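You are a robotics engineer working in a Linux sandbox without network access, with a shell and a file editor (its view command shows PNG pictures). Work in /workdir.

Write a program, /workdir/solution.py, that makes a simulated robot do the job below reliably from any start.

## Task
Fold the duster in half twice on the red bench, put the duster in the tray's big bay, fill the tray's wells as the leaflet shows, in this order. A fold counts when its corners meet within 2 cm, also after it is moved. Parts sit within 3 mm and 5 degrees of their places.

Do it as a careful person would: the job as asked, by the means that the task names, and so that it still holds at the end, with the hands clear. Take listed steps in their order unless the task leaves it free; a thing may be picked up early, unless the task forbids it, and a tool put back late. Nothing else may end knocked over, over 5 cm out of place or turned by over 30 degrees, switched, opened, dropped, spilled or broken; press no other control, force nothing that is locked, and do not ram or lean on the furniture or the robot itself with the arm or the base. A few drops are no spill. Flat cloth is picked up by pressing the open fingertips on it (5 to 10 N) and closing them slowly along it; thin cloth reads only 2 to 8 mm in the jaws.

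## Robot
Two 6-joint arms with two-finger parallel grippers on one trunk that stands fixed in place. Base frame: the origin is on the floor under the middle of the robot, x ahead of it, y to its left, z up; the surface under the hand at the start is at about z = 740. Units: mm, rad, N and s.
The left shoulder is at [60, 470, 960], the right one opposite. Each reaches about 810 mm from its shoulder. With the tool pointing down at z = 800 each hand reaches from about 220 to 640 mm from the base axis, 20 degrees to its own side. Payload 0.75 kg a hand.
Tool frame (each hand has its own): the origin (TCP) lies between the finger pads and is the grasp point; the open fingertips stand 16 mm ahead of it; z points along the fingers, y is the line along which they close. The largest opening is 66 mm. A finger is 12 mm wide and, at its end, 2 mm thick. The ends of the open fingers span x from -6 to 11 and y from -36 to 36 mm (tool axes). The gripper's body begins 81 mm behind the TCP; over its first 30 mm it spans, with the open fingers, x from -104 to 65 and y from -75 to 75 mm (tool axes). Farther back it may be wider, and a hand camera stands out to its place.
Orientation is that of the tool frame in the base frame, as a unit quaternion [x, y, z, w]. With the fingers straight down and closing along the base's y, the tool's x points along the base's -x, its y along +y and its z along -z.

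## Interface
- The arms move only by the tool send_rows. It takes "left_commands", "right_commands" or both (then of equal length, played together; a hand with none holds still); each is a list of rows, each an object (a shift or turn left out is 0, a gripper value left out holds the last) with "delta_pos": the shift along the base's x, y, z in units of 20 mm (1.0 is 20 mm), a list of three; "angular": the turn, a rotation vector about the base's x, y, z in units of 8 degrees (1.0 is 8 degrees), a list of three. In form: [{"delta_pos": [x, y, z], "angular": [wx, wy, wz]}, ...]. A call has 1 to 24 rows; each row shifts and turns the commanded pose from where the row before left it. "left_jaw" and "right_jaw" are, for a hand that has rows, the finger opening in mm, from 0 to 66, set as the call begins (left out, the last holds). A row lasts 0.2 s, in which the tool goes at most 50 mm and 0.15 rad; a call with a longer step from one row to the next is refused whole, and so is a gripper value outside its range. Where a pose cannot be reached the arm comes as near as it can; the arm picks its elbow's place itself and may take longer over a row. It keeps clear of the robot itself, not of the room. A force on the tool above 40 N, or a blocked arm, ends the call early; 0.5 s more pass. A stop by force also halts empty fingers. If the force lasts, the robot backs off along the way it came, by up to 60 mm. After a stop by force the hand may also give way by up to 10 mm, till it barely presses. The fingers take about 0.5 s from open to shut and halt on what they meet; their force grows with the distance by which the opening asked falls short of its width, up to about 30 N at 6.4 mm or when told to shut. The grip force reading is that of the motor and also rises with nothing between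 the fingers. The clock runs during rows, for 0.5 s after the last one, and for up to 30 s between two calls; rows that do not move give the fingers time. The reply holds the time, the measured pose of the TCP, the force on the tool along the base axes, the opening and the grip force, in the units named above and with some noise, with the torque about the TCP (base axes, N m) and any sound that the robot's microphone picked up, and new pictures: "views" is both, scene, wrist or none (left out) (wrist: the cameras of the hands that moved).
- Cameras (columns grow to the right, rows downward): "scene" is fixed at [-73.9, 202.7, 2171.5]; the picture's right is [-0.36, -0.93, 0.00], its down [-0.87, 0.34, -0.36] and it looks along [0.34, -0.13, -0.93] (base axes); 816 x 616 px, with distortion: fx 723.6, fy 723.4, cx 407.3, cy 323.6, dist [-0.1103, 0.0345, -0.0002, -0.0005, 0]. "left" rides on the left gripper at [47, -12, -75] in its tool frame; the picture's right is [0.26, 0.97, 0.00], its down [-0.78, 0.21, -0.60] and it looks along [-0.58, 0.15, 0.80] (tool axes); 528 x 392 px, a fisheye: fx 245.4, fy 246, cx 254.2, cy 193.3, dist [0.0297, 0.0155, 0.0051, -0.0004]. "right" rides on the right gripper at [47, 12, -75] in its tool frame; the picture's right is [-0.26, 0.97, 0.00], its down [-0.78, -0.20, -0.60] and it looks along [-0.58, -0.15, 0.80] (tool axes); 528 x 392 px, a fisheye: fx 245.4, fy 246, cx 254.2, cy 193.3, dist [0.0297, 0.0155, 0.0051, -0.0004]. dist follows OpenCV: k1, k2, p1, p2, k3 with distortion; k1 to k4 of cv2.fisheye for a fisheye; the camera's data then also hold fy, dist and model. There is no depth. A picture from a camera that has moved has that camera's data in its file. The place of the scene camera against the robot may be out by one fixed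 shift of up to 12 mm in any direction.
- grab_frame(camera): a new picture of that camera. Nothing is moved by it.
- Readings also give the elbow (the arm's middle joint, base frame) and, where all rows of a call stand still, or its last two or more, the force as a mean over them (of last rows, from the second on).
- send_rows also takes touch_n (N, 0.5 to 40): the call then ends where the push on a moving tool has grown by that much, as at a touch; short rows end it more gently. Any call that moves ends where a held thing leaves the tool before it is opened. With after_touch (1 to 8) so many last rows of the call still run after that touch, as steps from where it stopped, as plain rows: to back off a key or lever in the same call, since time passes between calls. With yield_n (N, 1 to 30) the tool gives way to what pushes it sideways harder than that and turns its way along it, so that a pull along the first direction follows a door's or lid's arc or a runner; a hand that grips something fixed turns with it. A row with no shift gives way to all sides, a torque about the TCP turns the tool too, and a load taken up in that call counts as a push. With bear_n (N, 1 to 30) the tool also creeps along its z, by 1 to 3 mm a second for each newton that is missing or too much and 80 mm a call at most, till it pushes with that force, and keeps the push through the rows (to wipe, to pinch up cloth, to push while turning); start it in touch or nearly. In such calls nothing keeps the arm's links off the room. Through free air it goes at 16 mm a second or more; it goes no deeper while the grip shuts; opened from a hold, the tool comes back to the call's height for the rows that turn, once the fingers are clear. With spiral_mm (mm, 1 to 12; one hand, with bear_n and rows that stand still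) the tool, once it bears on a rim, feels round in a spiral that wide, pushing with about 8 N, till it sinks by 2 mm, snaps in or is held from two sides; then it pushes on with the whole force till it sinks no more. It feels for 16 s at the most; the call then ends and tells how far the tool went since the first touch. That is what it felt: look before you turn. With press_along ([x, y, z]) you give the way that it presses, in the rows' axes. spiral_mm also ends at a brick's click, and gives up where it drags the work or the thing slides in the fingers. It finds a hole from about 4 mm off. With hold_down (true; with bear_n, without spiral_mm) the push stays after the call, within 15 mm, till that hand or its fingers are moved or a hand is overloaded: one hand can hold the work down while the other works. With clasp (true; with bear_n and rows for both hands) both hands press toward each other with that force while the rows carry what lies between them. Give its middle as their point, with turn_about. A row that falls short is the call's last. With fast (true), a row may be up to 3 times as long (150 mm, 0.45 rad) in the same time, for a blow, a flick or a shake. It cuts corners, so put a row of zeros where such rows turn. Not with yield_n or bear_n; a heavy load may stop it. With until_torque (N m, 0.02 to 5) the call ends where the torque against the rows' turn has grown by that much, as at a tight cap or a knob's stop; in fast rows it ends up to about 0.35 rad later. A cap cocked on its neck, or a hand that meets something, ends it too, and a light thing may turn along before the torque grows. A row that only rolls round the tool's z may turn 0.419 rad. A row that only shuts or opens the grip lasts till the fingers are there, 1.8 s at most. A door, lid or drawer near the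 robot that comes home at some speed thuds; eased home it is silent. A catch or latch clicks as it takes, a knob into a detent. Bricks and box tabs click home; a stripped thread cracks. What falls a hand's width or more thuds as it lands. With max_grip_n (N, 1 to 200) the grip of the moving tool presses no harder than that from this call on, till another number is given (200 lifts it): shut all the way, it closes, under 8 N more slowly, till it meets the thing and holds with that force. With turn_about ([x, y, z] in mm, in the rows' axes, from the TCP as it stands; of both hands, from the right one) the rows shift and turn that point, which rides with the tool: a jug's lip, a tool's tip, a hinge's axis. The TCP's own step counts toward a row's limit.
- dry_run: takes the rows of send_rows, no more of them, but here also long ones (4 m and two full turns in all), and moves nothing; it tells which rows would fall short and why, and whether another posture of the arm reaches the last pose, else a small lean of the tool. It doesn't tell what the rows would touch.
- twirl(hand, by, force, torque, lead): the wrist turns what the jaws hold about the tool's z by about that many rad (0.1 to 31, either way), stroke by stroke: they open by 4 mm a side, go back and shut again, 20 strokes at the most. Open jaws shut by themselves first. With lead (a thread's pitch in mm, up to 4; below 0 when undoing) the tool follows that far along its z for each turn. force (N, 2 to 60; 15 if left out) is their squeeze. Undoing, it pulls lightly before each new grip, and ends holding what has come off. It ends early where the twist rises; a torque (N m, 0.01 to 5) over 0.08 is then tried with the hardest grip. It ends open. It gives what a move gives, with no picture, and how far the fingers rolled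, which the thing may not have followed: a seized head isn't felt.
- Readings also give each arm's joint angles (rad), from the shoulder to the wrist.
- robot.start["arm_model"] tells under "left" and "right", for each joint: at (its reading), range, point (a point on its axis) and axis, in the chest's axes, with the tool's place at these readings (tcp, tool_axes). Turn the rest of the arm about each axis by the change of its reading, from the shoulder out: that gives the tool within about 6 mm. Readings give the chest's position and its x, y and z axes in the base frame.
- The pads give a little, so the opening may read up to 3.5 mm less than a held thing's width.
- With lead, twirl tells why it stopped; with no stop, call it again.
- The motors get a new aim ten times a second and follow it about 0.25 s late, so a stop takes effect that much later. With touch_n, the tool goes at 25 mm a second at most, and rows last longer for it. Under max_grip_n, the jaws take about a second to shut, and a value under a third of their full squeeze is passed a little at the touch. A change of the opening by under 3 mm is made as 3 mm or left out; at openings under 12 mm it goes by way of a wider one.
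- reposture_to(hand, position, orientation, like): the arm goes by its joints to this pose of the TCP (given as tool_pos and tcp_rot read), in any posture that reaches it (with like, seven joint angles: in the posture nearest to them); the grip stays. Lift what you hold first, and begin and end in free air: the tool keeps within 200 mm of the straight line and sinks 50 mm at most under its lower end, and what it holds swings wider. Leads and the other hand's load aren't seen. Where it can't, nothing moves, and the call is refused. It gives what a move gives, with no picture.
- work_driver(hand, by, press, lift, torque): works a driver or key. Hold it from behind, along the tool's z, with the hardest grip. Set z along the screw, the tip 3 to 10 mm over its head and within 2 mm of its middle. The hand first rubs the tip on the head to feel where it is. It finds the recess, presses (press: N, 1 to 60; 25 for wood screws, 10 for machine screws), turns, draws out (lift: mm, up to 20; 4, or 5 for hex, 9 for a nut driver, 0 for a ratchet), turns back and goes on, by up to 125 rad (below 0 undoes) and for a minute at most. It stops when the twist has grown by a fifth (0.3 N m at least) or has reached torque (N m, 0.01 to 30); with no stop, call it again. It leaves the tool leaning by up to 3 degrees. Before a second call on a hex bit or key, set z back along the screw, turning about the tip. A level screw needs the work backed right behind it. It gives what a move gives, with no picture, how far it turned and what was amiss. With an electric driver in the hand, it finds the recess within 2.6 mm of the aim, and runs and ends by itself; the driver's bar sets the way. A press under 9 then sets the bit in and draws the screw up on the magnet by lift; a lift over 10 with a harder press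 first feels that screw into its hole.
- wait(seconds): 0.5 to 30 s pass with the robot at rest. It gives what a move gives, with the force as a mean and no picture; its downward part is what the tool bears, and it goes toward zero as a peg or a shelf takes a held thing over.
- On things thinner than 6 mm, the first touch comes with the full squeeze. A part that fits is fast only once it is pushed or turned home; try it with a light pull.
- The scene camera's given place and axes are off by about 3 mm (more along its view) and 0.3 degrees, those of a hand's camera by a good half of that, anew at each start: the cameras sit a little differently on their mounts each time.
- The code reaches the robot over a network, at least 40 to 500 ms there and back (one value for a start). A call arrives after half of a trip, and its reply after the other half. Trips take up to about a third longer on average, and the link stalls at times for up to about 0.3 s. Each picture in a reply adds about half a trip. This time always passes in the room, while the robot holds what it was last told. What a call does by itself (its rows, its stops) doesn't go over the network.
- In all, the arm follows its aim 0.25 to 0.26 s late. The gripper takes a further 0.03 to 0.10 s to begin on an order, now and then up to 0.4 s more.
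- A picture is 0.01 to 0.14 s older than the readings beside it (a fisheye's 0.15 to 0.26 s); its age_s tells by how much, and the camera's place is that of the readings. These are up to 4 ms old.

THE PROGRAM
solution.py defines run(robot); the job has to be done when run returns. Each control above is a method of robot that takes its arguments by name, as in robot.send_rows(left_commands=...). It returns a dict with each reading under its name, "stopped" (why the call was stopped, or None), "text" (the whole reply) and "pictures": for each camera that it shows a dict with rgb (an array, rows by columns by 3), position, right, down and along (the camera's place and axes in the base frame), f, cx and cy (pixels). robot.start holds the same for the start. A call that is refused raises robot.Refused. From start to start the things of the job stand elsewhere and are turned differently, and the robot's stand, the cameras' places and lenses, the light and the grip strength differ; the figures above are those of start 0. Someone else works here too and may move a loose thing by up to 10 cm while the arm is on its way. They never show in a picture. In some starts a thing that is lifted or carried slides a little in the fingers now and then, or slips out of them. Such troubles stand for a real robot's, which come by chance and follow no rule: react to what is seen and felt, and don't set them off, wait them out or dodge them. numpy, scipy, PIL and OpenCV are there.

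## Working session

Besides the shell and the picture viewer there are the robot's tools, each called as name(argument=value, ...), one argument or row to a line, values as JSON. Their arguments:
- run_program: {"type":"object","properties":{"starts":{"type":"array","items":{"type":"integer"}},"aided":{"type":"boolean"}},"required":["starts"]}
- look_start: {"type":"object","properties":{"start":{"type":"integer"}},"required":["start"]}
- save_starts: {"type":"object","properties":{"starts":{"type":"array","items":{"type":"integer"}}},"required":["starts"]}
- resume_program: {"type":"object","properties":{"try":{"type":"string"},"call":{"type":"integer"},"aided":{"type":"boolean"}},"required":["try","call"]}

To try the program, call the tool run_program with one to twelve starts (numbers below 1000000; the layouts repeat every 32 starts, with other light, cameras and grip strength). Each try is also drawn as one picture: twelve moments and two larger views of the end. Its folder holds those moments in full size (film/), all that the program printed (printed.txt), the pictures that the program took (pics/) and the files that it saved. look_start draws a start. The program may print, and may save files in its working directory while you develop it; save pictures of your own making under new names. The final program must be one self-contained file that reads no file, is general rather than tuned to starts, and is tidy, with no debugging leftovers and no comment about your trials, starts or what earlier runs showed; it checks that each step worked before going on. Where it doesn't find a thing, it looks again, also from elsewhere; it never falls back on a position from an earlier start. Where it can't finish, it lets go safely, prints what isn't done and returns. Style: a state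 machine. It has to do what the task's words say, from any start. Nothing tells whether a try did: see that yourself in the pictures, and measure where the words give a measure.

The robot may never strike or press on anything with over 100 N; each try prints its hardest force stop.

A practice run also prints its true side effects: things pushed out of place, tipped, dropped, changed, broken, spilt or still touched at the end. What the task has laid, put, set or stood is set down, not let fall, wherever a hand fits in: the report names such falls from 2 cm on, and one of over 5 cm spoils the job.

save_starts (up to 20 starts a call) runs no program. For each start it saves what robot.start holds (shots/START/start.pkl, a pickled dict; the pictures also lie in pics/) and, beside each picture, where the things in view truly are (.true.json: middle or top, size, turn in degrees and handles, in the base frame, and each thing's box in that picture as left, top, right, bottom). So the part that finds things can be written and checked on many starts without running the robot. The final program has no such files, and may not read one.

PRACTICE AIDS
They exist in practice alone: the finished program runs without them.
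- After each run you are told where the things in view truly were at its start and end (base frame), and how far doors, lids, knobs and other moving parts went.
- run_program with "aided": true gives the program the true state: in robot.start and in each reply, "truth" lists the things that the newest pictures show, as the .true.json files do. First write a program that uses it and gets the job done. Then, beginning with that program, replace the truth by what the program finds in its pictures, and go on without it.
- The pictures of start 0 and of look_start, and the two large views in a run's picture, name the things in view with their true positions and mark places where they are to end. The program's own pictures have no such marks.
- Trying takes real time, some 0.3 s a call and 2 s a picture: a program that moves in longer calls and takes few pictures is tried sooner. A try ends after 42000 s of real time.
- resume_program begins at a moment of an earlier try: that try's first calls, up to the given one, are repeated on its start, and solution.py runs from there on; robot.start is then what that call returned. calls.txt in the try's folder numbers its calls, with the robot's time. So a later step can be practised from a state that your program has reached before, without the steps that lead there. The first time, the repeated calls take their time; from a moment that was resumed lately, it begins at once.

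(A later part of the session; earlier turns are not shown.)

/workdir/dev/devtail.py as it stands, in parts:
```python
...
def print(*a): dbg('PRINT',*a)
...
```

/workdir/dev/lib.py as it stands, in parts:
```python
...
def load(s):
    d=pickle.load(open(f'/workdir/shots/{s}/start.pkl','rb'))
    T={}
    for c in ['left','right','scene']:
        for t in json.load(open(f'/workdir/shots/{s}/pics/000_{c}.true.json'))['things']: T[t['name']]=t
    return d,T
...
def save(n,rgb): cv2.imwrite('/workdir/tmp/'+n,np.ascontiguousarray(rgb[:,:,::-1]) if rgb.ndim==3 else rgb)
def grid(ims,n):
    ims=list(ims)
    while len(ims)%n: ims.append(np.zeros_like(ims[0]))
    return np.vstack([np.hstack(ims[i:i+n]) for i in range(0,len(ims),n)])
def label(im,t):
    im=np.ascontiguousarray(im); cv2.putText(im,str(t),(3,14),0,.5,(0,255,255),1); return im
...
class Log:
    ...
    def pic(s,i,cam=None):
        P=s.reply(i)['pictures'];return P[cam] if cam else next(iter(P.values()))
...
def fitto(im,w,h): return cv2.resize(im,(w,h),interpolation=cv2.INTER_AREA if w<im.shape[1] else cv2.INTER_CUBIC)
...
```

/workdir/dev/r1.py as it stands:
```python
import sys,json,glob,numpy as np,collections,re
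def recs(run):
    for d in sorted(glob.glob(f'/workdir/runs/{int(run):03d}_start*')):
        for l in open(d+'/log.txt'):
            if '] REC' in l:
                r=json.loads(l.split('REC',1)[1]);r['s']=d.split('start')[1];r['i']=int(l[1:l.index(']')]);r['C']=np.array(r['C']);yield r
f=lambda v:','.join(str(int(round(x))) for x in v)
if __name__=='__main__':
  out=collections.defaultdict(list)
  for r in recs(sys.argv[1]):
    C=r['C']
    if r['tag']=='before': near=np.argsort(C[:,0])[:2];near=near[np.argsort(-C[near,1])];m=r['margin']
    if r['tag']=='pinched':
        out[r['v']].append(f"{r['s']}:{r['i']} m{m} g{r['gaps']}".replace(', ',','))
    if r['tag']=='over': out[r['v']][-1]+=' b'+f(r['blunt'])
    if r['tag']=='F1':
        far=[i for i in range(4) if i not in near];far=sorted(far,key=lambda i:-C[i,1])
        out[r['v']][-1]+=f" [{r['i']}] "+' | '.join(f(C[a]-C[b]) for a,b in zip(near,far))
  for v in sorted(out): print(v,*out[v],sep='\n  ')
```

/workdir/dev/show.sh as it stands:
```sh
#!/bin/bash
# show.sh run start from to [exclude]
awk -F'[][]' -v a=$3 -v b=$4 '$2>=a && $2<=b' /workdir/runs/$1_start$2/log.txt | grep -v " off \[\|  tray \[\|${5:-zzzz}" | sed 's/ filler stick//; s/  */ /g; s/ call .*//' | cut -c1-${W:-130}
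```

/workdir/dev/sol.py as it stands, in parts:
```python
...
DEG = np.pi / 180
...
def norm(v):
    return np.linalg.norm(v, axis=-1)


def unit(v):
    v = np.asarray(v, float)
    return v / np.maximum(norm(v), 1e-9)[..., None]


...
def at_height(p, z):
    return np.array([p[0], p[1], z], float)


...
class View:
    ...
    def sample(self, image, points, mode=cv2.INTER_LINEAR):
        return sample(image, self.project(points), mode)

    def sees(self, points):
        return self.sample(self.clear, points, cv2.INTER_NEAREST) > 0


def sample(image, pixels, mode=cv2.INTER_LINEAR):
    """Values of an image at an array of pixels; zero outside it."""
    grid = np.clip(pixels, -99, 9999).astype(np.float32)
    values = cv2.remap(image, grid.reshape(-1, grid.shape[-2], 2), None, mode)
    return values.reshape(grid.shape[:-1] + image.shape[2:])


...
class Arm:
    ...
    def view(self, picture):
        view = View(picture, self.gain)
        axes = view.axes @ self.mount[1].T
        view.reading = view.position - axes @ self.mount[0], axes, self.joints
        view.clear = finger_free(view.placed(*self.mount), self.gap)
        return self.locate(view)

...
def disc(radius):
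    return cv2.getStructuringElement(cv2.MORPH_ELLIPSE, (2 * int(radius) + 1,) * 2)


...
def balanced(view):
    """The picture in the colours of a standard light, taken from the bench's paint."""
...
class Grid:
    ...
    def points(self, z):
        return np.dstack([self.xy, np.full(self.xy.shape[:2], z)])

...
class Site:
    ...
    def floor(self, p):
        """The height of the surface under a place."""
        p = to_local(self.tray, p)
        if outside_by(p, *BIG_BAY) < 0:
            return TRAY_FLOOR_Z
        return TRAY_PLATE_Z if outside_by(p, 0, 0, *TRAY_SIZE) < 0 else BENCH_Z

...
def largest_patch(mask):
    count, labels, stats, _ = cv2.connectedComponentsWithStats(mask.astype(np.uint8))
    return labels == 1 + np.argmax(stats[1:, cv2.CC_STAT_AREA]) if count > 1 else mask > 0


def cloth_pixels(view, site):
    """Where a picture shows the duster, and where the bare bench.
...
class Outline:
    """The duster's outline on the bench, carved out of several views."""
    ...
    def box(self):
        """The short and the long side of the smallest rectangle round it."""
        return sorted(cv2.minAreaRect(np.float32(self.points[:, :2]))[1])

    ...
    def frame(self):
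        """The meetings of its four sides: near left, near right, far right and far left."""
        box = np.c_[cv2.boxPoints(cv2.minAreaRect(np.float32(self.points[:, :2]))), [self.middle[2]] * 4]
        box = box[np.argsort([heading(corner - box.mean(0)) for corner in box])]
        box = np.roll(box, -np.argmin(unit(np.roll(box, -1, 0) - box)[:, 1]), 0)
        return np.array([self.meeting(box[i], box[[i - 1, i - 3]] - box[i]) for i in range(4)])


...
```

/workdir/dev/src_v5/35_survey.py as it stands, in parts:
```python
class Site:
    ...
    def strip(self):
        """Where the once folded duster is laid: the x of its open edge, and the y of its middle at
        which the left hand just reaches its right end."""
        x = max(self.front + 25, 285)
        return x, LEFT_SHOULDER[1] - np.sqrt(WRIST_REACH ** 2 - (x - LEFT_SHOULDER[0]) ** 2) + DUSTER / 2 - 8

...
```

View /workdir/tmp/a.png

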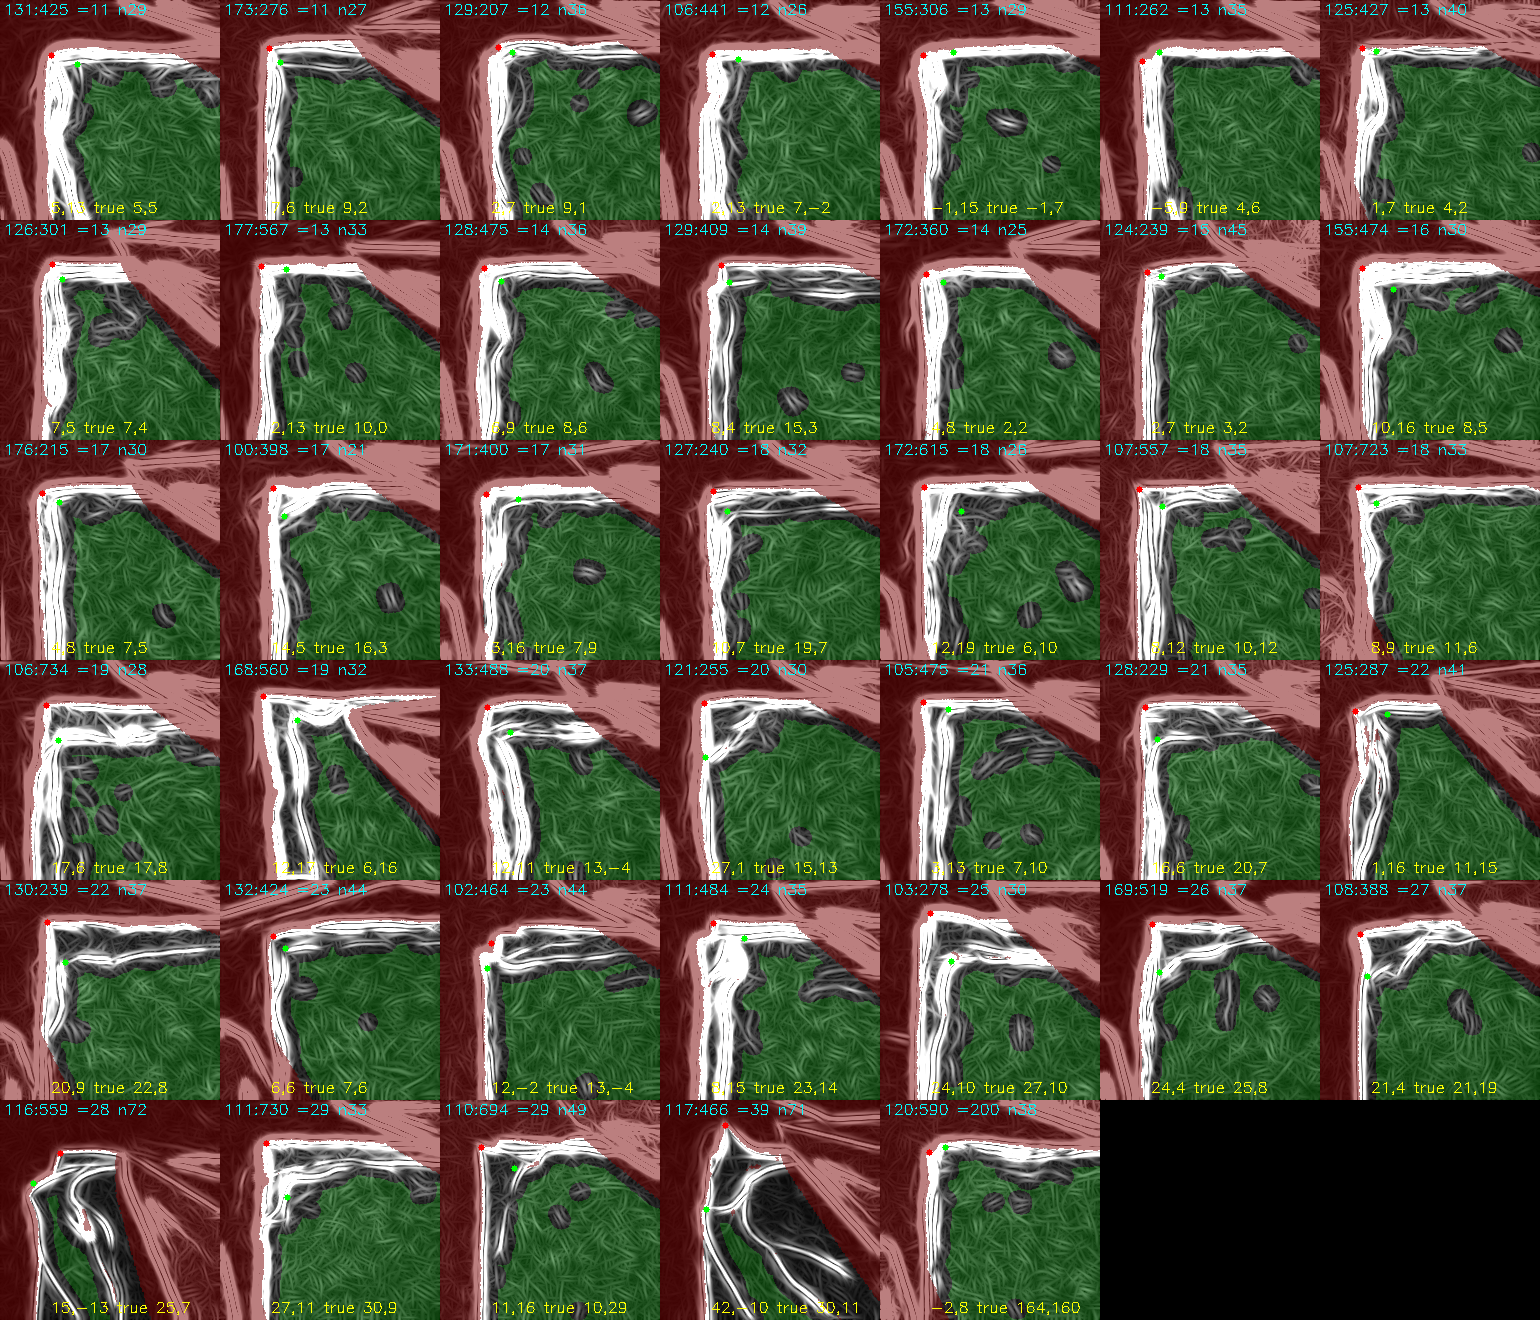

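```bash
cd /workdir/dev; cat > fr.py <<'P'
import sys,pickle
from lib import *
import sol
from sol import *
STEP=.5
def maps(view, site, frame):
    ways = unit(frame[[3, 1]] - frame[0])
    s=np.arange(-20,180,STEP);P=at_height(frame[0],site.floor(frame.mean(0))+2)+s[:,None,None]*ways[0]+s[None,:,None]*ways[1]
    L=np.log(balanced(view)[...,:2].mean(-1)+5)
    L=view.sample(L,P,cv2.INTER_CUBIC)
    cloth=largest_patch((view.sample(np.float32(cloth_pixels(view,site)[0]),P)>.5)&view.sees(P))
    y,x=np.mgrid[-14:15,-14:15];E=0
    for a in np.arange(0,180,15)*DEG:
        u,v=x*np.cos(a)+y*np.sin(a),y*np.cos(a)-x*np.sin(a)
        g=np.exp(-u*u/(2*1.6**2)-v*v/(2*5.5**2));g2=np.exp(-u*u/(2*4**2)-v*v/(2*5.5**2))
        k=u*g/(u*u*g).sum()-u*g2/(u*u*g2).sum()
        E=np.maximum(E,abs(cv2.filter2D(L,-1,k)))
    return E,cloth
def score(E,cloth,K,R):
    E,cloth=E[:220,:220],cloth[:220,:220]
    noise=min(np.median(E[110:,110:][cloth[110:,110:]]),.0045)
    calm=ndimage.binary_fill_holes(largest_patch(cv2.morphologyEx(np.uint8(cloth&(E<K*noise)),cv2.MORPH_OPEN,disc(2))))
    top=largest_patch(cv2.erode(np.uint8(calm),disc(R)))
    c=np.argwhere(cloth[:110,:110]).min(0);p=np.argwhere(top)-c-R
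    return np.hypot(*p.T).min()*STEP if len(p) else 99
if __name__=='__main__':
  D=pickle.load(open('/workdir/tmp/peeks.pkl','rb'));R=[]
  for j,d in enumerate(D):
    if d['a']==int(sys.argv[3]):
        C=d['C'];box=sorted(cv2.minAreaRect(np.float32(d['ol'][:,:2]))[1])
        if box[1]>float(sys.argv[1]) or d['tag'] not in sys.argv[2]: continue
        R.append((np.linalg.norm(C[:,None]-C,axis=-1).max(),j,box[1],maps(d['view'],d['site'],d['F'])))
  R.sort();print('true    ',*('%2.0f'%min(r[0],99) for r in R));print('box     ',*('%2.0f'%(r[2]-100) for r in R))
  for K,rad in((3,9),(3,16),(3,24),(3.6,16),(4.4,16)): print('%.1f %2d  '%(K,rad),*('%2.0f'%min(99,score(*r[3],K,rad)) for r in R))
P
python3 fr.py 172.5 X 0;  python3 fr.py 172.5 X 1; python3 fr.py 172.5 X 25; python3 fr.py 180 near 0
```

```text
true     11 11 12 12 13 13 13 13 13 14 14 14 15 15 16 17 17 17 18 18 18 18 18 19 19 19 20 20 21 21 21 21 21 22 22 22 22 22 23 23 23 24 24 25 25 26 26 26 27 28 29 29 29 30 35 37 38 39 48 56 99 99 99
box      66 62 61 65 62 64 63 63 63 65 65 64 63 70 60 64 64 65 63 63 63 63 72 71 65 64 63 62 64 63 71 72 69 64 63 70 68 72 69 67 63 69 63 66 72 70 64 69 67 63 60 67 72 72 70 68 69 63 71 71 70 64 70
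3.0  9   22 16 16 22 15 13 14 17 17 18 19 17 15 23 18 15 22 17 19 19 20 18 30 25 25 26 27 30 18 24  9 13 28 21 23 11 26 23 15 20 25 26 29 33 19 27 28 28 31 36 34 26 30 45 31 34 35 46 26 31 13 14 32
3.0 16   24 17 16 21 16 13 15 16 17 17 19 18 14 25 19 14 22 18 20 25 20 16 30 26 32 28 28 28 18 23 26 12 27 21 24 11 27 23 15 19 25 26 31 32 18 26 28 27 31 48 33 25 29 44 31 34 36 72 26 32 12 14 31
3.0 24   22 18 18 20 17 14 17 25 16 18 19 18 13 25 22 14 22 18 20 25 20 20 30 27 32 28 29 27 18 23 26 16 26 21 26 10 28 22 18 19 26 27 34 31 19 26 27 26 30 99 32 24 28 45 30 35 43 99 25 33 13 13 30
3.6 16   21 16 14 17 16 13 14 15 12 14 18 17 13 24 18 14 21 17 19 20 18 16 29 23 25 27 28 28 18 23 19 12 25 21 24  9 27 23 14 19 25 26 30 32 18 26 28 26 30 45 27 25 28 44 30 34 35 56 25 32 12 13 30
4.4 16   21 16 14 16 16 12 14 15 10 14 16 16 13 24 17 13 18 16 17 17 18 15 26 23 24 27 25 27 18 23 18 12 25 19  7  9 26 17 13 19 25 25 29 32 17 26 26 25 29 40 27 25 28 44 30 33 35 37 25 31 12 11 30
true     11 11 12 13 13 13 13 14 14 14 15 16 17 18 19 20 21 22 22 23 26 26 29 30 48
box      66 62 61 62 63 63 63 65 65 64 63 60 64 63 64 63 63 64 68 67 70 64 72 72 71
true     12 13 15 17 18 18 19 19 21 21 21 23 24 25 25 27 29 29 35
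box      65 64 70 64 63 63 71 65 64 71 72 63 63 66 72 67 60 67 70
3.0  9   12 14 22 21 19 18 23 21 19 24 10 24 28 32 19 32 25  9 32
3.0 16   13 13 24 21 18 18 25 21 19 25 12 24 27 31 19 31 24 23 33
3.0 24   13 12 24 20 17 19 24 22 18 26 15 23 28 31 19 29 24 22 32
3.6 16   12 11 23 19 17 14 21 20 18 15 12 24 27 29 18 30 24 12 29
4.4 16   11 10 22 15 16 12 11 20 17 11 11 23 26 29 17 29 23  7 28
true     13 13 14 15 17 17 18 19 19 20 20 21 21 21 22 23 23 23 23 24 24 26 26 34 36 45 99
box      75 73 74 69 72 74 71 65 74 72 73 74 72 71 70 72 73 69 73 69 75 69 70 75 78 77 77
3.0  9   25 22 23 20 29 22 32 28 21 24 27 22 24 28 27 22 16 48 22 37 28 39 32 41 37 11 17
3.0 16   26 22 22 20 31 21 31 35 20 23 27 21 24 27 26 24 19 48 22 38 29 38 32 41 36 13 18
3.0 24   26 22 21 24 31 20 31 36 22 22 30 19 23 26 37 24 19 47 21 36 28 38 31 41 37 14 19
3.6 16   21 22 20 20 25 20 30 35 20 23 26 21 23 26 25 23 16 48 21 38 28 38 30 41 36 13 17
4.4 16   21 21 19 20 23 20 29 34 20 22 26 21 23 22 25 23 16 46 21 37 27 38 28 40 36 12 16Traceback (most recent call last):
  File "/workdir/dev/fr.py", line 34, in <module>
    for K,rad in((3,9),(3,16),(3,24),(3.6,16),(4.4,16)): print('%.1f %2d  '%(K,rad),*('%2.0f'%min(99,score(*r[3],K,rad)) for r in R))
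                                                         ~~~~~^^^^^^^^^^^^^^^^^^^^^^^^^^^^^^^^^^^^^^^^^^^^^^^^^^^^^^^^^^^^^^^^^^^^^^^
  File "/workdir/dev/fr.py", line 34, in <genexpr>
    for K,rad in((3,9),(3,16),(3,24),(3.6,16),(4.4,16)): print('%.1f %2d  '%(K,rad),*('%2.0f'%min(99,score(*r[3],K,rad)) for r in R))
                                                                                                     ~~~~~^^^^^^^^^^^^^
  File "/workdir/dev/fr.py", line 24, in score
    c=np.argwhere(cloth[:110,:110]).min(0);p=np.argwhere(top)-c-R
    return umr_minimum(a, axis, None, out, keepdims, initial, where)
ValueError: zero-size array to reduction operation minimum which has no identity
```

```bash
cd /workdir/dev; cat > q9.py <<'P'
from fr import *
D=pickle.load(open('/workdir/tmp/peeks.pkl','rb'));R=[]
for j,d in enumerate(D):
    if d['a']==0 and d['tag']=='X':
        C=d['C'];box=sorted(cv2.minAreaRect(np.float32(d['ol'][:,:2]))[1]);m=np.linalg.norm(C[:,None]-C,axis=-1).max()
        if box[1]>186 or 19<m<60: continue
        E,cloth=maps(d['view'],d['site'],d['F'])
        noise=min(np.median(E[110:220,110:220][cloth[110:220,110:220]]),.0045)
        calm=ndimage.binary_fill_holes(largest_patch(cv2.morphologyEx(np.uint8(cloth&(E<3.6*noise)),cv2.MORPH_OPEN,disc(2))))
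        inner=cv2.erode(np.uint8(cloth),disc(44))>0
        sc=(inner&(E>3.6*noise)).sum()/4
        im=np.dstack([np.uint8(np.clip(E/noise*40,0,255))]*3);im[calm,1]+=40
        R.append((m,j,sc,label(fitto(im,200,200),f"{d['st']}:{d['i']} ={m:.0f} {sc:.0f}")))
R.sort();print([(round(r[0]),round(r[2])) for r in R])
ims=[r[3] for r in R[-8:]]+[fitto(D[r[1]]['view'].rgb[80:380,100:400],200,200) for r in R[-8:]]
save('a.png',grid(ims,8))
P
python3 q9.py
```

```text
[(11, 3), (11, 0), (12, 4), (12, 6), (13, 16), (13, 9), (13, 0), (13, 1), (13, 0), (14, 4), (14, 5), (14, 6), (15, 0), (15, 1), (16, 0), (17, 0), (17, 4), (17, 3), (18, 0), (18, 5), (18, 2), (18, 0), (18, 0), (19, 2), (19, 13), (71, 301), (74, 0), (77, 551), (127, 727), (197, 12), (200, 22), (202, 244)]
```

View /workdir/tmp/a.png

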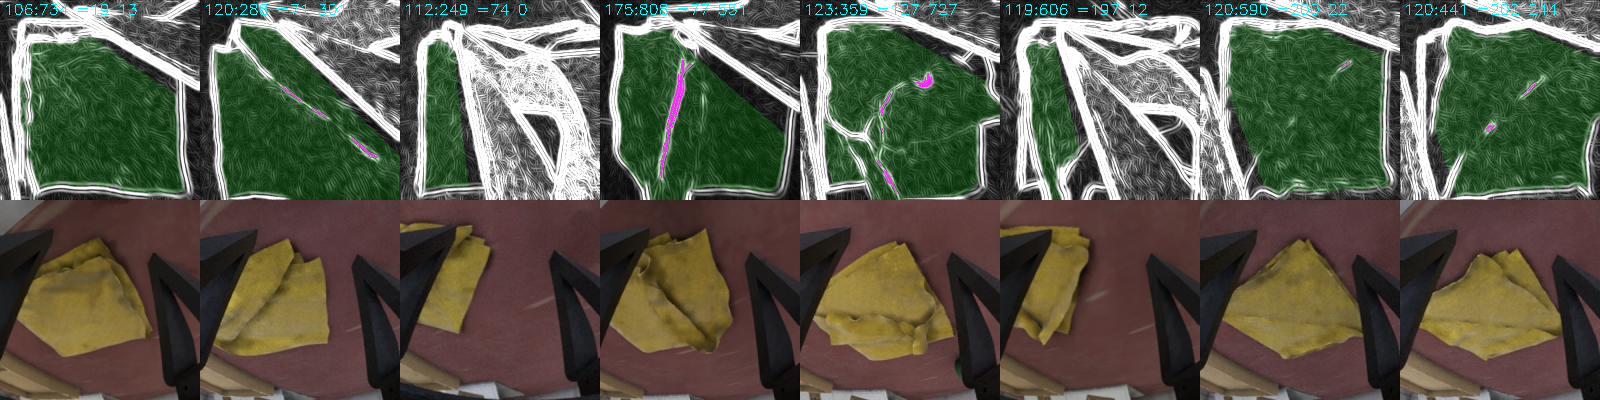

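```bash
cd /workdir/dev; cat > r21.py <<'P'
import sys,glob,re,json,numpy as np
R=[]
for n in sys.argv[1:]:
 for d in sorted(glob.glob(f'/workdir/runs/{n}_start*')):
    prev='';nk=0
    for l in open(d+'/log.txt'):
        w=l.split()
        if len(w)<3: continue
        if w[1]=='see': area=float(w[2])
        if w[1]=='take': prev='s'
        if w[1]=='spans': prev='K'
        if w[1]=='first': nk+=1
        if w[1]=='REC':
            r=json.loads(l.split('REC')[1]);C=np.array(r['C']);t=r['tag']
            if t=='before':
                near=np.argsort(C[:,0])[:2];near=near[np.argsort(-C[near,1])]
                far=sorted([i for i in range(4) if i not in near],key=lambda i:-C[i,1])
                R.append(dict(p=prev,a=area,nk=nk,n=np.linalg.norm(C[near[0]]-C[near[1]]),f1='!',x='-',L=0));prev='A'
            if t=='over' and 'gaps' not in r: R[-1]['L']=np.linalg.norm(C[far[0]]-C[far[1]])
            if t=='laid' and r['h']==30: R[-1]['f1']=round(np.linalg.norm((C[near]-C[far])-[[4.5,0,2],[-4.5,3,2]],axis=1).max())
            if t=='X': R[-1]['x']=round(np.linalg.norm(C[:,None]-C,axis=-1).max())
for p in 'KsA': print(p,'  '.join(f"{r['a']:.2f}"[1:]+f" k{r['nk']} n{r['n']-314:.0f} L{r['L']-314:.0f} {r['f1']}>{r['x']};" for r in sorted(R,key=lambda r:r['a']) if r['p']==p))
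P
python3 r21.py 055 057 058
```

```text
K .70 k2 n0 L-17 14>22;  .74 k1 n-7 L0 13>21;  .75 k2 n-7 L1 17>12;  .77 k1 n-3 L-0 19>-;  .80 k7 n1 L-12 13>31;  .80 k12 n-3 L-32 !>-;  .81 k7 n-3 L-5 19>-;  .81 k4 n-27 L-16 14>37;  .81 k8 n-1 L-23 !>-;  .82 k5 n-1 L-0 22>15;  .82 k2 n0 L-7 8>13;  .83 k3 n1 L-6 18>18;  .83 k1 n-1 L-314 !>-;  .83 k4 n-6 L-12 12>29;  .83 k7 n-10 L-14 19>54;  .84 k1 n-0 L1 8>25;  .84 k2 n0 L1 6>13;  .84 k9 n-9 L-7 20>29;  .85 k1 n1 L-1 5>21;  .85 k4 n-5 L-10 16>-;  .85 k1 n0 L1 8>22;  .85 k4 n-8 L-1 12>13;  .86 k1 n-2 L0 17>13;  .86 k1 n-4 L-5 14>22;  .86 k3 n-0 L-1 10>26;  .87 k2 n-14 L-11 39>24;  .87 k1 n-7 L-7 22>30;  .88 k3 n-6 L-6 17>48;  .88 k2 n3 L-2 9>22;  .89 k5 n-2 L0 17>14;  .89 k1 n-0 L-3 5>12;  .91 k1 n0 L-3 12>-;  .91 k8 n-14 L-5 18>34;  .91 k3 n-2 L-8 19>18;  .91 k3 n2 L-4 6>16;  .91 k4 n1 L-21 15>-;  .92 k4 n-1 L-7 12>27;  .93 k5 n-14 L-15 14>20;  .94 k1 n-9 L-4 12>25;  .94 k3 n1 L-4 7>14;  .94 k1 n-8 L-2 7>17;  .95 k6 n-3 L-9 8>30;  .96 k3 n-6 L-7 10>35;  .96 k3 n-5 L1 17>21;  .96 k1 n-1 L-1 15>19;  .96 k2 n0 L2 11>11;  .97 k1 n-1 L1 7>18;  .97 k1 n-4 L-1 5>-;  .98 k1 n-7 L-2 15>-;  .98 k1 n-1 L-2 8>21;  .98 k1 n0 L-2 6>11;  .99 k2 n-5 L-314 !>-;
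s .65 k4 n-3 L-11 6>23;  .72 k6 n-0 L-10 16>18;  .79 k1 n-5 L-5 11>17;  .80 k2 n-7 L-17 14>23;  .80 k2 n-12 L-14 15>14;  .80 k7 n-3 L-36 !>-;  .80 k7 n-12 L-27 !>-;  .81 k5 n-2 L-12 10>19;  .81 k4 n-5 L-7 15>-;  .82 k7 n-3 L-39 !>-;  .83 k2 n-8 L-7 24>40;  .83 k8 n-1 L-19 !>-;  .84 k4 n-8 L-6 17>19;  .84 k5 n-6 L-4 30>29;  .85 k1 n3 L-1 8>13;  .85 k1 n-3 L-8 6>15;  .85 k6 n-11 L-7 8>18;  .85 k12 n-2 L-28 !>-;  .85 k4 n-7 L-11 !>-;  .85 k8 n-10 L-4 10>77;  .86 k5 n-9 L-5 9>26;  .86 k3 n-1 L-5 5>17;  .87 k3 n-10 L-3 26>38;  .87 k7 n-2 L-11 9>48;  .87 k4 n-8 L-1 27>23;  .88 k3 n2 L-8 5>24;  .89 k7 n-2 L-10 !>-;  .90 k2 n-1 L-5 9>26;  .91 k2 n3 L-3 12>-;  .95 k3 n-17 L-314 !>-;
A 
```

```bash
cd /workdir/dev; cat > q9.py <<'P'
from fr import *
from r1 import recs
R=[];cur=None
for n in('055','057','058'):
  for r in recs(n):
    if (n,r['s'])!=cur: cur=n,r['s'];o=Off(*cur)
    C=r['C'];t=r['tag']
    if t=='before':
        near=np.argsort(C[:,0])[:2];near=near[np.argsort(-C[near,1])]
        far=sorted([i for i in range(4) if i not in near],key=lambda i:-C[i,1])
    if t=='strip':
        ol=Outline.__new__(Outline);ol.points=[s for s in o.l.S if s[2]=='outline' and s[0]<=r['i']][-1][3];ol.middle=ol.points.mean(0);F=ol.frame()
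        sc=[score(*maps(o.view(o.l.idx(c,0,r['i'])[-1]),o.site,f),3.6,16) for c,f in(('left',F),('right',F[[1,0,3,2]]))]
        R.append([*np.linalg.norm(C[near]-C[far],axis=1),*sc,*(ol.box()-np.array([157,314])),-1])
    if t=='X': R[-1][-1]=np.linalg.norm(C[:,None]-C,axis=-1).max()
R=np.array(R);R=R[np.argsort(R[:,2:4].max(1))]
for k,nm in enumerate('tl tr sl sr bw bl X'.split()): print('%2s'%nm,*('%2.0f'%min(x,99) for x in R[:,k]))
print(np.corrcoef(R[:,:2].ravel(),R[:,2:4].ravel()))
P
python3 q9.py
```

```text
tl  5 15  7  7  7  3  8  6  6 11 11 23  7  6  9  5  8  6 17  4  6  6 11  5  8  9 13  3 11 13 11 10  9  9  8 17 11 14  4  4 13 11  8 20 10 13  8 21 17 11 10  9 12  4  9  4  5  3  9 13 22 14 14 11  9  7 20 23 30 31
tr  5  3  2 11 14 13 19  4  9 13 13 14 13  6  6 24  8 14 10 17 15 20  5 15  3 19  9 11 18 13 18  8 17 15 12 11  6 18 10  9 27 19 20  7  9 18 14 30 13  5  9 17 26  9 11  6 18 19 38 12 18 11 21 17  4 32  9  7 23 19
sl 10 11 11 11 12  8 12 12 13 13  8  8 12 11 15 14 16 16 17  9 13 12 17 11 16 12 15 10 19 19 14  8  9 10 20 20 19 17 21 17 14 14 22 22 22 14 15 15 24 24 25 25 25 12 13 11 10 10 15 27 26 30 30 16 31 17 32 32 32 37
sr  8  7  9 12  9 12  9  9  9 12 13 13 14 14 10 16 11 13 10 17 17 17 10 17 17 18 18 19 17 19 19 19 20 20 18 14 21 21 11 21 21 21  9 10 17 22 22 23 21 11 11 15 14 25 26 26 26 26 27 15 30 16 16 31  8 31 12  8 22 19
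bw  5  2  5  6  3  3  3  2  1  6  6  3  8  4  4  4  2  2  5  2  2  4  3  2  5  6  1  4  3  2  8  2  5  3  1  3  2  5  1  1  3 -3  4  3  2  2  2 10  3 -2  4  7  3  2  1  3  0  3  4  5  4  2  0  2  4  1  3  5  2  5
bl  8  5  8 17  7  8  7 13 12  7  8 24 13 10  9  3  7 10 12  4  7  8  6  6  9 13  6  9 11 15 10 20  9  9  8  9  9 10  7  6  5 11  8  9 12  7  5  8  9  7 13  7 18 10  6  8  6  8  7  8  5  9  7  5  7  5  8 10  9 12
 X 11 -1 30 18 35 21 -1 26 19 25 22 54 17 15 21 34 13 26 -1 25 19 19 13 17 23 22 11 -1 37 22 21 24 14 26 13 14 13 23 16 48 30 -1 18 18 -1 13 12 40 31 20 12 27 15 18 48 17 -1 -1 24 77 29 22 18 29 14 29 21 -1 38 23
[[1.   0.54]
 [0.54 1.  ]]
```

```bash
cd /workdir/dev; cat > r22.py <<'P'
from r1 import *
R=[]
for n in sys.argv[1:]:
  for r in recs(n):
    C=r['C'];t=r['tag']
    if t=='before':
        near=np.argsort(C[:,0])[:2];near=near[np.argsort(-C[near,1])]
        far=sorted([i for i in range(4) if i not in near],key=lambda i:-C[i,1]);o=[far[0],near[0],near[1],far[1]]
    if t=='strip': S=C[o];O=[];i0=r['i']
    if t=='over' and 'gaps' in r: O.append((C[o],np.array(r['ends']),r['a'],r['gaps']))
    if t=='down2': Dn=C[o];tips=np.array(r['tips'])
    if t=='F2': p=r['p'];L=C[o]
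    if t=='X':
        X=C[o];dy=(X[2:,1]-X[0,1])
        R.append((dy.mean(),f"{r['s']}:{i0} p{p} dy{f(dy)} dx{f(X[1:,0]-X[0,0])} | A{S[0,1]:.0f} {O[0][0][0,1]-S[0,1]:.0f} e{O[0][1][1]-O[0][0][0,1]:.0f} a{O[0][2]} | {f((O[1][0][0]-O[0][0][0])[:2])} e{O[1][1][1]-O[1][0][0,1]:.0f} a{O[1][2]} D{f(O[1][0][3]-O[1][0][0])} | {Dn[0,1]-O[1][0][0,1]:.0f} {L[0,1]-Dn[0,1]:.0f} {X[0,1]-L[0,1]:.0f}"))
for r in sorted(R): print(r[1])
P
python3 r22.py 057 058
```

```text
167:732 p1 dy-21,-29 dx11,-17,-16 | A229 -159 e6 a3 | 1,10 e-0 a-4 D8,-91,64 | 13 34 6
167:226 p1 dy-15,-16 dx-1,-15,11 | A223 -142 e6 a0 | 1,1 e6 a0 D20,-74,55 | -3 45 3
174:492 p1 dy-9,-14 dx10,-12,-5 | A239 -160 e2 a-1 | 2,11 e2 a-11 D-1,-94,53 | 9 25 -1
175:750 p1 dy28,-49 dx9,13,8 | A239 -151 e-1 a8 | 0,0 e-2 a8 D24,-75,64 | 8 40 65
168:503 p1 dy-7,-10 dx-8,-11,-8 | A234 -157 e9 a-12 | 7,14 e10 a-19 D-17,-89,62 | 11 37 -3
167:885 p1 dy1,-16 dx0,8,-9 | A204 -152 e2 a9 | 0,14 e0 a3 D23,-88,60 | 1 37 -2
125:232 p0 dy0,-12 dx5,-1,-1 | A226 -173 e0 a6 | 0,9 e-1 a3 D21,-86,56 | 0 -1 106
170:325 p1 dy-6,-2 dx11,3,0 | A229 -165 e15 a2 | 0,3 e15 a-1 D10,-91,49 | 12 39 4
171:349 p1 dy-2,-4 dx-1,-7,0 | A232 -151 e-1 a3 | 0,-1 e2 a4 D6,-80,48 | 0 48 -4
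176:165 p1 dy-1,-5 dx4,-5,-2 | A250 -156 e3 a1 | 1,7 e2 a-2 D0,-92,58 | 0 44 5
131:374 p0 dy-1,-2 dx4,-5,2 | A243 -172 e3 a3 | 2,5 e-0 a0 D13,-90,55 | 0 0 4
169:470 p1 dy-1,-2 dx9,-2,16 | A210 -144 e6 a1 | 0,2 e3 a2 D29,-69,47 | 3 43 4
126:236 p1 dy0,-2 dx5,7,1 | A248 -165 e1 a0 | 1,7 e0 a-5 D14,-84,71 | 9 42 3
177:283 p1 dy1,-3 dx7,-13,-9 | A227 -149 e1 a3 | 2,9 e0 a3 D-1,-91,57 | 2 13 0
177:513 p1 dy0,-2 dx1,6,-1 | A221 -167 e-0 a2 | 2,9 e-1 a2 D-1,-96,63 | 1 42 4
125:377 p0 dy1,-2 dx-1,-1,-1 | A225 -168 e0 a5 | 0,6 e1 a3 D9,-90,60 | 0 0 5
127:186 p1 dy2,-3 dx6,4,13 | A234 -160 e4 a0 | 0,3 e3 a0 D21,-78,52 | -5 45 -2
173:227 p1 dy1,-2 dx-2,-3,4 | A235 -161 e0 a2 | 0,4 e0 a1 D7,-87,59 | 1 45 -5
172:292 p1 dy0,0 dx4,-3,-3 | A243 -160 e3 a-2 | 2,8 e2 a-9 D-6,-88,57 | 1 35 -2
127:497 p1 dy5,-4 dx2,13,18 | A222 -162 e11 a2 | 0,0 e9 a3 D18,-71,51 | 3 29 0
128:178 p1 dy3,-2 dx1,5,14 | A234 -151 e5 a1 | 0,1 e4 a1 D19,-77,60 | -4 50 -4
166:425 p1 dy2,0 dx-5,-17,-3 | A226 -159 e6 a5 | 0,2 e4 a3 D8,-72,63 | 12 1 7
155:251 p0 dy5,0 dx3,-1,-3 | A226 -150 e2 a2 | -1,-3 e3 a5 D16,-79,41 | 0 0 6
128:424 p0 dy6,1 dx-1,3,2 | A214 -165 e7 a3 | 1,9 e9 a-1 D2,-84,60 | 1 -1 7
155:423 p0 dy5,3 dx2,1,6 | A220 -168 e4 a7 | 0,3 e3 a6 D42,-75,48 | 1 0 5
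129:359 p1 dy8,1 dx0,8,12 | A219 -142 e3 a0 | 0,0 e3 a0 D10,-80,65 | -3 0 -4
172:555 p1 dy8,1 dx-7,-6,-6 | A213 -164 e11 a2 | 1,11 e12 a2 D-4,-84,58 | -2 44 2
129:150 p0 dy8,3 dx4,3,4 | A243 -164 e3 a2 | 0,0 e3 a2 D12,-79,55 | 0 0 0
124:190 p1 dy7,5 dx2,0,3 | A227 -150 e4 a-4 | 1,3 e5 a-5 D8,-85,65 | 3 40 5
133:438 p1 dy12,2 dx2,13,15 | A218 -158 e26 a-1 | 0,5 e18 a-7 D6,-65,34 | 7 40 9
130:189 p0 dy10,9 dx2,-2,14 | A241 -170 e13 a4 | -1,1 e11 a4 D27,-71,52 | 1 0 1
133:207 p0 dy18,17 dx-3,13,36 | A249 -158 e1 a-3 | -1,-2 e5 a-3 D26,-73,60 | -2 0 -8
174:701 p1 dy17,21 dx11,-5,2 | A234 -155 e3 a10 | 0,7 e3 a13 D26,-78,58 | 1 29 -2
131:516 p0 dy24,15 dx-4,31,6 | A230 -158 e1 a4 | 2,13 e0 a-2 D11,-96,65 | 2 0 0
132:367 p1 dy22,19 dx1,-3,4 | A229 -168 e1 a15 | -2,9 e0 a13 D36,-77,60 | 7 0 1
175:524 p1 dy30,17 dx-2,-1,-3 | A225 -160 e6 a4 | 2,22 e8 a4 D8,-94,66 | 2 6 2
130:458 p0 dy21,27 dx3,11,25 | A222 -160 e12 a-1 | 0,6 e9 a-1 D29,-69,69 | -1 1 12
137:487 p0 dy27,23 dx6,-1,14 | A208 -141 e3 a7 | 0,-3 e3 a9 D20,-64,56 | 1 0 1
166:563 p1 dy45,34 dx15,25,40 | A232 -158 e21 a7 | 0,-1 e16 a8 D52,-45,52 | 8 49 8
```

```bash
cd /workdir/dev; cat > r23.py <<'P'
import glob,re,sys,json,numpy as np,collections
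R=[]
num=lambda s:[float(x) for x in re.findall(r'-?\d+\.?\d*',s)]
for n in sys.argv[1:]:
 for d in sorted(glob.glob(f'/workdir/runs/{n}_start*')):
    on=0;k=0
    for l in open(d+'/log.txt'):
        t=re.sub(r'\s+',' ',l[l.index(']')+1:]).strip() if l[0]=='[' else ''
        if t.startswith('fine'): front=num(t)[0]-350
        if t.startswith('see'):
            see=num(t)[:3]
            if on: r['out']=see[0];on=0
        if t.startswith('TRUTH [['): C=np.array(num(t)[:12]).reshape(4,3)
        if t.startswith('STATE shake'):
            on=1;k+=1;r=dict(id=d[-3:]+':'+l[1:l.index(']')],k=k,kind='first' if k==1 else 'packet' if see[2]<200 and .25<see[0]<.32 else 'open' if see[0]>.6 else 'half' if see[0]>.3 else 'heap',c=[],err='',out=0,top=see[2]<251);R.append(r)
        if not on: continue
        if t.startswith('first'): r['gap']=num(t)[-1]
        if t.startswith('nearest'):
            p=np.array(num(t)[:3]);dd=np.linalg.norm(C-p,axis=1);o=np.argsort(dd);r['c'].append((o[0],dd[o[0]],dd[o[1]],p[0]-max(front,270)+30))
        if t.startswith('PRINT shake'): r['err']='get' if 'get at' in t else 'hold' if 'hold' in t else 'x'
if __name__=='__main__':
 T=collections.defaultdict(list)
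 for r in R:
    c=r['c']
    if not c: why='0'+r['err']
    elif c[0][1]>25: why='1notcorner'
    elif c[0][2]<45: why='1two'
    elif len(c)<2: why='1'+r['err']
    elif c[1][1]>25: why='2notcorner'
    elif c[1][2]<45: why='2two'
    elif (c[0][0]-c[1][0])%2==0: why='2diag'
    else: why='ok'+r['err']
    T[r['kind']+(' top' if r.get('gap')!=40 else ''),why].append(('%.2f'%r['out'])[1:]+'!'*bool(r['err']))
 for k in sorted(T): print(*k,*T[k])
P
python3 r23.py 057 058
```

```text
first 0hold .27!
first 0x .31! .31!
first 1two .98
first ok .64 .85 .86 .97 .98 .89 .86 .78 .87 .77 .63 .68 .97 .73 .94 .65
first okget .35!
first top 1get .25!
first top 1notcorner .18!
first top 2two .82
half 0x .37!
half 1get .21!
half 1hold .21!
half 1notcorner .20! .00 .58 .46
half 1x .22!
half 2notcorner .20 .81 .30 .73
half 2two .85
half ok .85 .89 .74 .00 .80 .83 .95
half okget .41! .26!
half top 0hold .34! .35!
half top 0x .18!
half top 1hold .33!
half top 1notcorner .34 .56 .39 .80
half top 1two .25!
half top 2notcorner .75
half top ok .00
heap 1get .19!
heap 1notcorner .40
heap 1two .24!
heap 2two .00
heap ok .72 .76 .94
heap top 0hold .23!
heap top 1get .21! .20! .18! .24! .20! .21!
heap top 1hold .26! .18!
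heap top 1notcorner .22! .00 .00 .36 .27
heap top 2notcorner .67 .38! .79
heap top ok .74 .93 .70 .92 .76 .93 .83
heap top okget .35!
open 0x .00! .72!
open 1notcorner .32 .50! .70
open 2notcorner .00 .81
open ok .00 .96 .96 .86 .71 .78 .88
open okget .49!
packet top 0hold .29! .31! .30! .28! .27! .00!
packet top 0x .30!
packet top 1notcorner .33 .34! .32! .34! .27!
packet top 1two .16! .00
packet top 2notcorner .56 .25! .75 .46! .52 .43!
packet top 2two .43 .88 .44 .91 .33 .38
packet top ok .84 .99 .83 .84 .78 .91 .80
packet top okhold .22!
```

```bash
cd /workdir/dev; ./show.sh 058 172 364 389 | grep -v "press \|REC" | cut -c1-200;  ./show.sh 058 168 566 590 | grep "scoop\|squeeze\|>>" | cut -c1-200; cat > v19.py <<'P'
# v19.py run start:from:to ... : all pictures in a range
import sys
from lib import *
ims=[]
for a in sys.argv[2:]:
    st,i,j=a.split(':');l=Log(sys.argv[1],st)
    for k in range(int(i),int(j)+1):
        for c in l.L[k][2]['pictures']:
            if c!='scene': ims.append(label(np.uint8(np.clip(fitto(l.pic(k,c)['rgb'],316,235)*1.2,0,255)),f'{st}:{k} {c[0]}'))
save('a.png',grid(ims,5))
P
python3 v19.py 058 172:365:389 168:566:590
```

```text
[365] STATE stow None
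[373] scoop [('r', -145, 3, array([-0.2, -0.7, -1.3]), array([-7., -9., 13.]), '')]
[377] squeeze [4.5]
[378] scooped [4.3] [array([418.9, -34.5, 748.9])]
[383] STATE check_bay None
[388] see 0.19 [136.7 185.9] [(479, -303, 111), (575, -388, 124), (601, -384, 98), (605, -201, 126), (563, -199, 130), (512, -216,
[388] frame [[515.0, -208.0], [491.0, -327.0], [598.0, -412.0], [645.0, -209.0]]
[388] TRUTH [[573, -198, 762], [600, -202, 762], [519, -217, 754], [573, -200, 749]] 0.18 [27. 58. 13. 30. 57.] 
[388] bay -4.04
[388] STATE shake_out None
[388] first grip right [ 533.7 -298.4 754. ] 30
[573] scoop [('r', -153, 7, array([-1.1, -0.5, -0.5]), array([-6., -7., 11.]), '')]
[577] squeeze [4.1]
[578] scooped [3.7] [array([425.3, -30.5, 747.3])]
```

View /workdir/tmp/a.png

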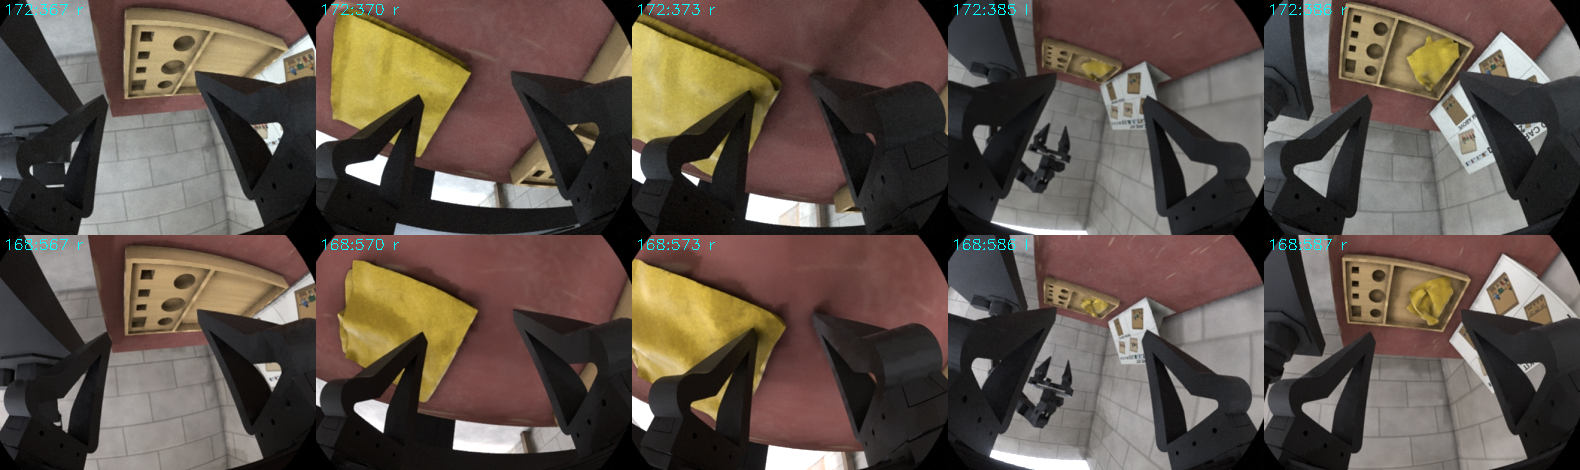

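```bash
cd /workdir/dev; cat > r24.py <<'P'
import glob,re,sys,json,numpy as np,collections
R=[]
num=lambda s:[float(x) for x in re.findall(r'-?\d+\.?\d*',s)]
for n in sys.argv[1:]:
 for d in sorted(glob.glob(f'/workdir/runs/{n}_start*')):
    on=0
    for l in open(d+'/log.txt'):
        t=re.sub(r'\s+',' ',l[l.index(']')+1:]).strip() if l[0]=='[' else ''
        if t.startswith('fine'): tray=np.array(num(t)[3:5])
        if t.startswith('frame') and not on: F=np.array(num(t)).reshape(4,2)
        if t.startswith('STATE stow'): on=1;tip=None
        elif t.startswith('STATE') and not t.startswith('STATE check_bay'): on=0
        if on and t.startswith(('scooped','pinched')): g,*tip=num(t)[:3]
        if on and t.startswith('see'): see=num(t)[:3]
        if on and t.startswith('frame') and tip:
            G=np.array(num(t)).reshape(4,2);end=tray+[63+58,-58];v=end-tip;h=lambda v:np.degrees(np.arctan2(v[1],v[0]))
            R.append((h(F[2]-F[0]),f"{d[-3:]} diag{h(F[2]-F[0]):.0f} tip{tip[0]:.0f},{tip[1]:.0f} to {h(v):.0f} d{np.hypot(*v):.0f} g{g} > {see[0]} {h(G[2]-G[0]):.0f}"));on=0
print(*[r[1] for r in sorted(R)],sep='\n')
P
python3 r24.py 055 056 057 058
```

```text
121 diag-85 tip372,-75 to -58 d402 g2.0 > 0.19 -66
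106 diag-78 tip360,51 to -61 d472 g7.7 > 0.26 -45
117 diag-76 tip472,77 to -71 d522 g0.0 > 0.22 -73
117 diag-69 tip397,-90 to -53 d408 g2.2 > 0.16 -55
168 diag-63 tip425,-30 to -67 d414 g3.7 > 0.19 -68
103 diag-62 tip426,10 to -71 d500 g2.2 > 0.19 -52
126 diag-59 tip415,-20 to -63 d384 g2.4 > 0.26 -42
172 diag-55 tip419,-34 to -63 d369 g4.3 > 0.19 -68
103 diag-55 tip450,-36 to -72 d449 g0.0 > 0.24 -55
176 diag-54 tip423,-5 to -64 d393 g2.1 > 0.27 -40
131 diag-54 tip417,-52 to -67 d447 g2.2 > 0.26 -47
108 diag-53 tip428,-34 to -64 d366 g4.9 > 0.28 -52
111 diag-53 tip371,-36 to -56 d395 g2.3 > 0.26 -40
177 diag-53 tip409,-45 to -69 d502 g2.6 > 0.26 -41
107 diag-53 tip423,-38 to -69 d458 g2.9 > 0.26 -47
110 diag-52 tip356,-13 to -62 d505 g2.1 > 0.25 -50
133 diag-52 tip437,-22 to -58 d399 g2.3 > 0.26 -40
122 diag-51 tip436,-53 to -64 d348 g3.8 > 0.28 -43
124 diag-51 tip446,-16 to -67 d379 g2.4 > 0.27 -46
173 diag-50 tip431,-28 to -71 d462 g2.5 > 0.26 -42
105 diag-50 tip439,-32 to -57 d454 g2.2 > 0.25 -50
128 diag-49 tip448,-19 to -67 d370 g1.6 > 0.27 -49
104 diag-48 tip380,-28 to -62 d436 g3.9 > 0.25 -48
105 diag-48 tip482,-22 to -62 d441 g2.4 > 0.27 -45
100 diag-48 tip468,-49 to -68 d450 g4.3 > 0.26 -44
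106 diag-48 tip415,-45 to -61 d362 g2.3 > 0.26 -44
172 diag-47 tip430,-28 to -65 d369 g4.9 > 0.27 -39
102 diag-47 tip381,-9 to -66 d497 g2.2 > 0.25 -47
109 diag-46 tip386,-17 to -66 d490 g3.6 > 0.22 -36
128 diag-45 tip445,-64 to -64 d330 g3.9 > 0.27 -39
123 diag-44 tip517,-27 to -80 d443 g2.6 > 0.27 -46
111 diag-44 tip390,-52 to -57 d370 g2.3 > 0.28 -42
121 diag-44 tip454,-48 to -70 d391 g4.1 > 0.27 -43
118 diag-44 tip454,-55 to -62 d290 g1.9 > 0.27 -49
127 diag-44 tip448,-16 to -67 d373 g4.2 > 0.27 -37
169 diag-43 tip503,-13 to -65 d440 g2.2 > 0.25 -42
171 diag-43 tip441,-11 to -72 d478 g4.1 > 0.27 -47
111 diag-43 tip454,-22 to -68 d368 g0.0 > 0.24 -39
110 diag-43 tip458,4 to -74 d482 g2.1 > 0.27 -47
127 diag-43 tip442,-36 to -65 d356 g4.3 > 0.27 -43
106 diag-42 tip364,-44 to -54 d390 g8.6 > 0.27 -43
118 diag-42 tip453,-39 to -63 d304 g2.1 > 0.26 -44
155 diag-40 tip454,-63 to -71 d424 g4.2 > 0.27 -46
107 diag-40 tip388,-8 to -66 d500 g8.0 > 0.26 -39
155 diag-40 tip458,-44 to -72 d441 g4.6 > 0.26 -38
130 diag-35 tip463,-22 to -70 d361 g3.3 > 0.27 -41
107 diag-34 tip455,-28 to -73 d457 g2.2 > 0.27 -45
132 diag-31 tip467,-5 to -70 d492 g1.6 > 0.27 -52
```

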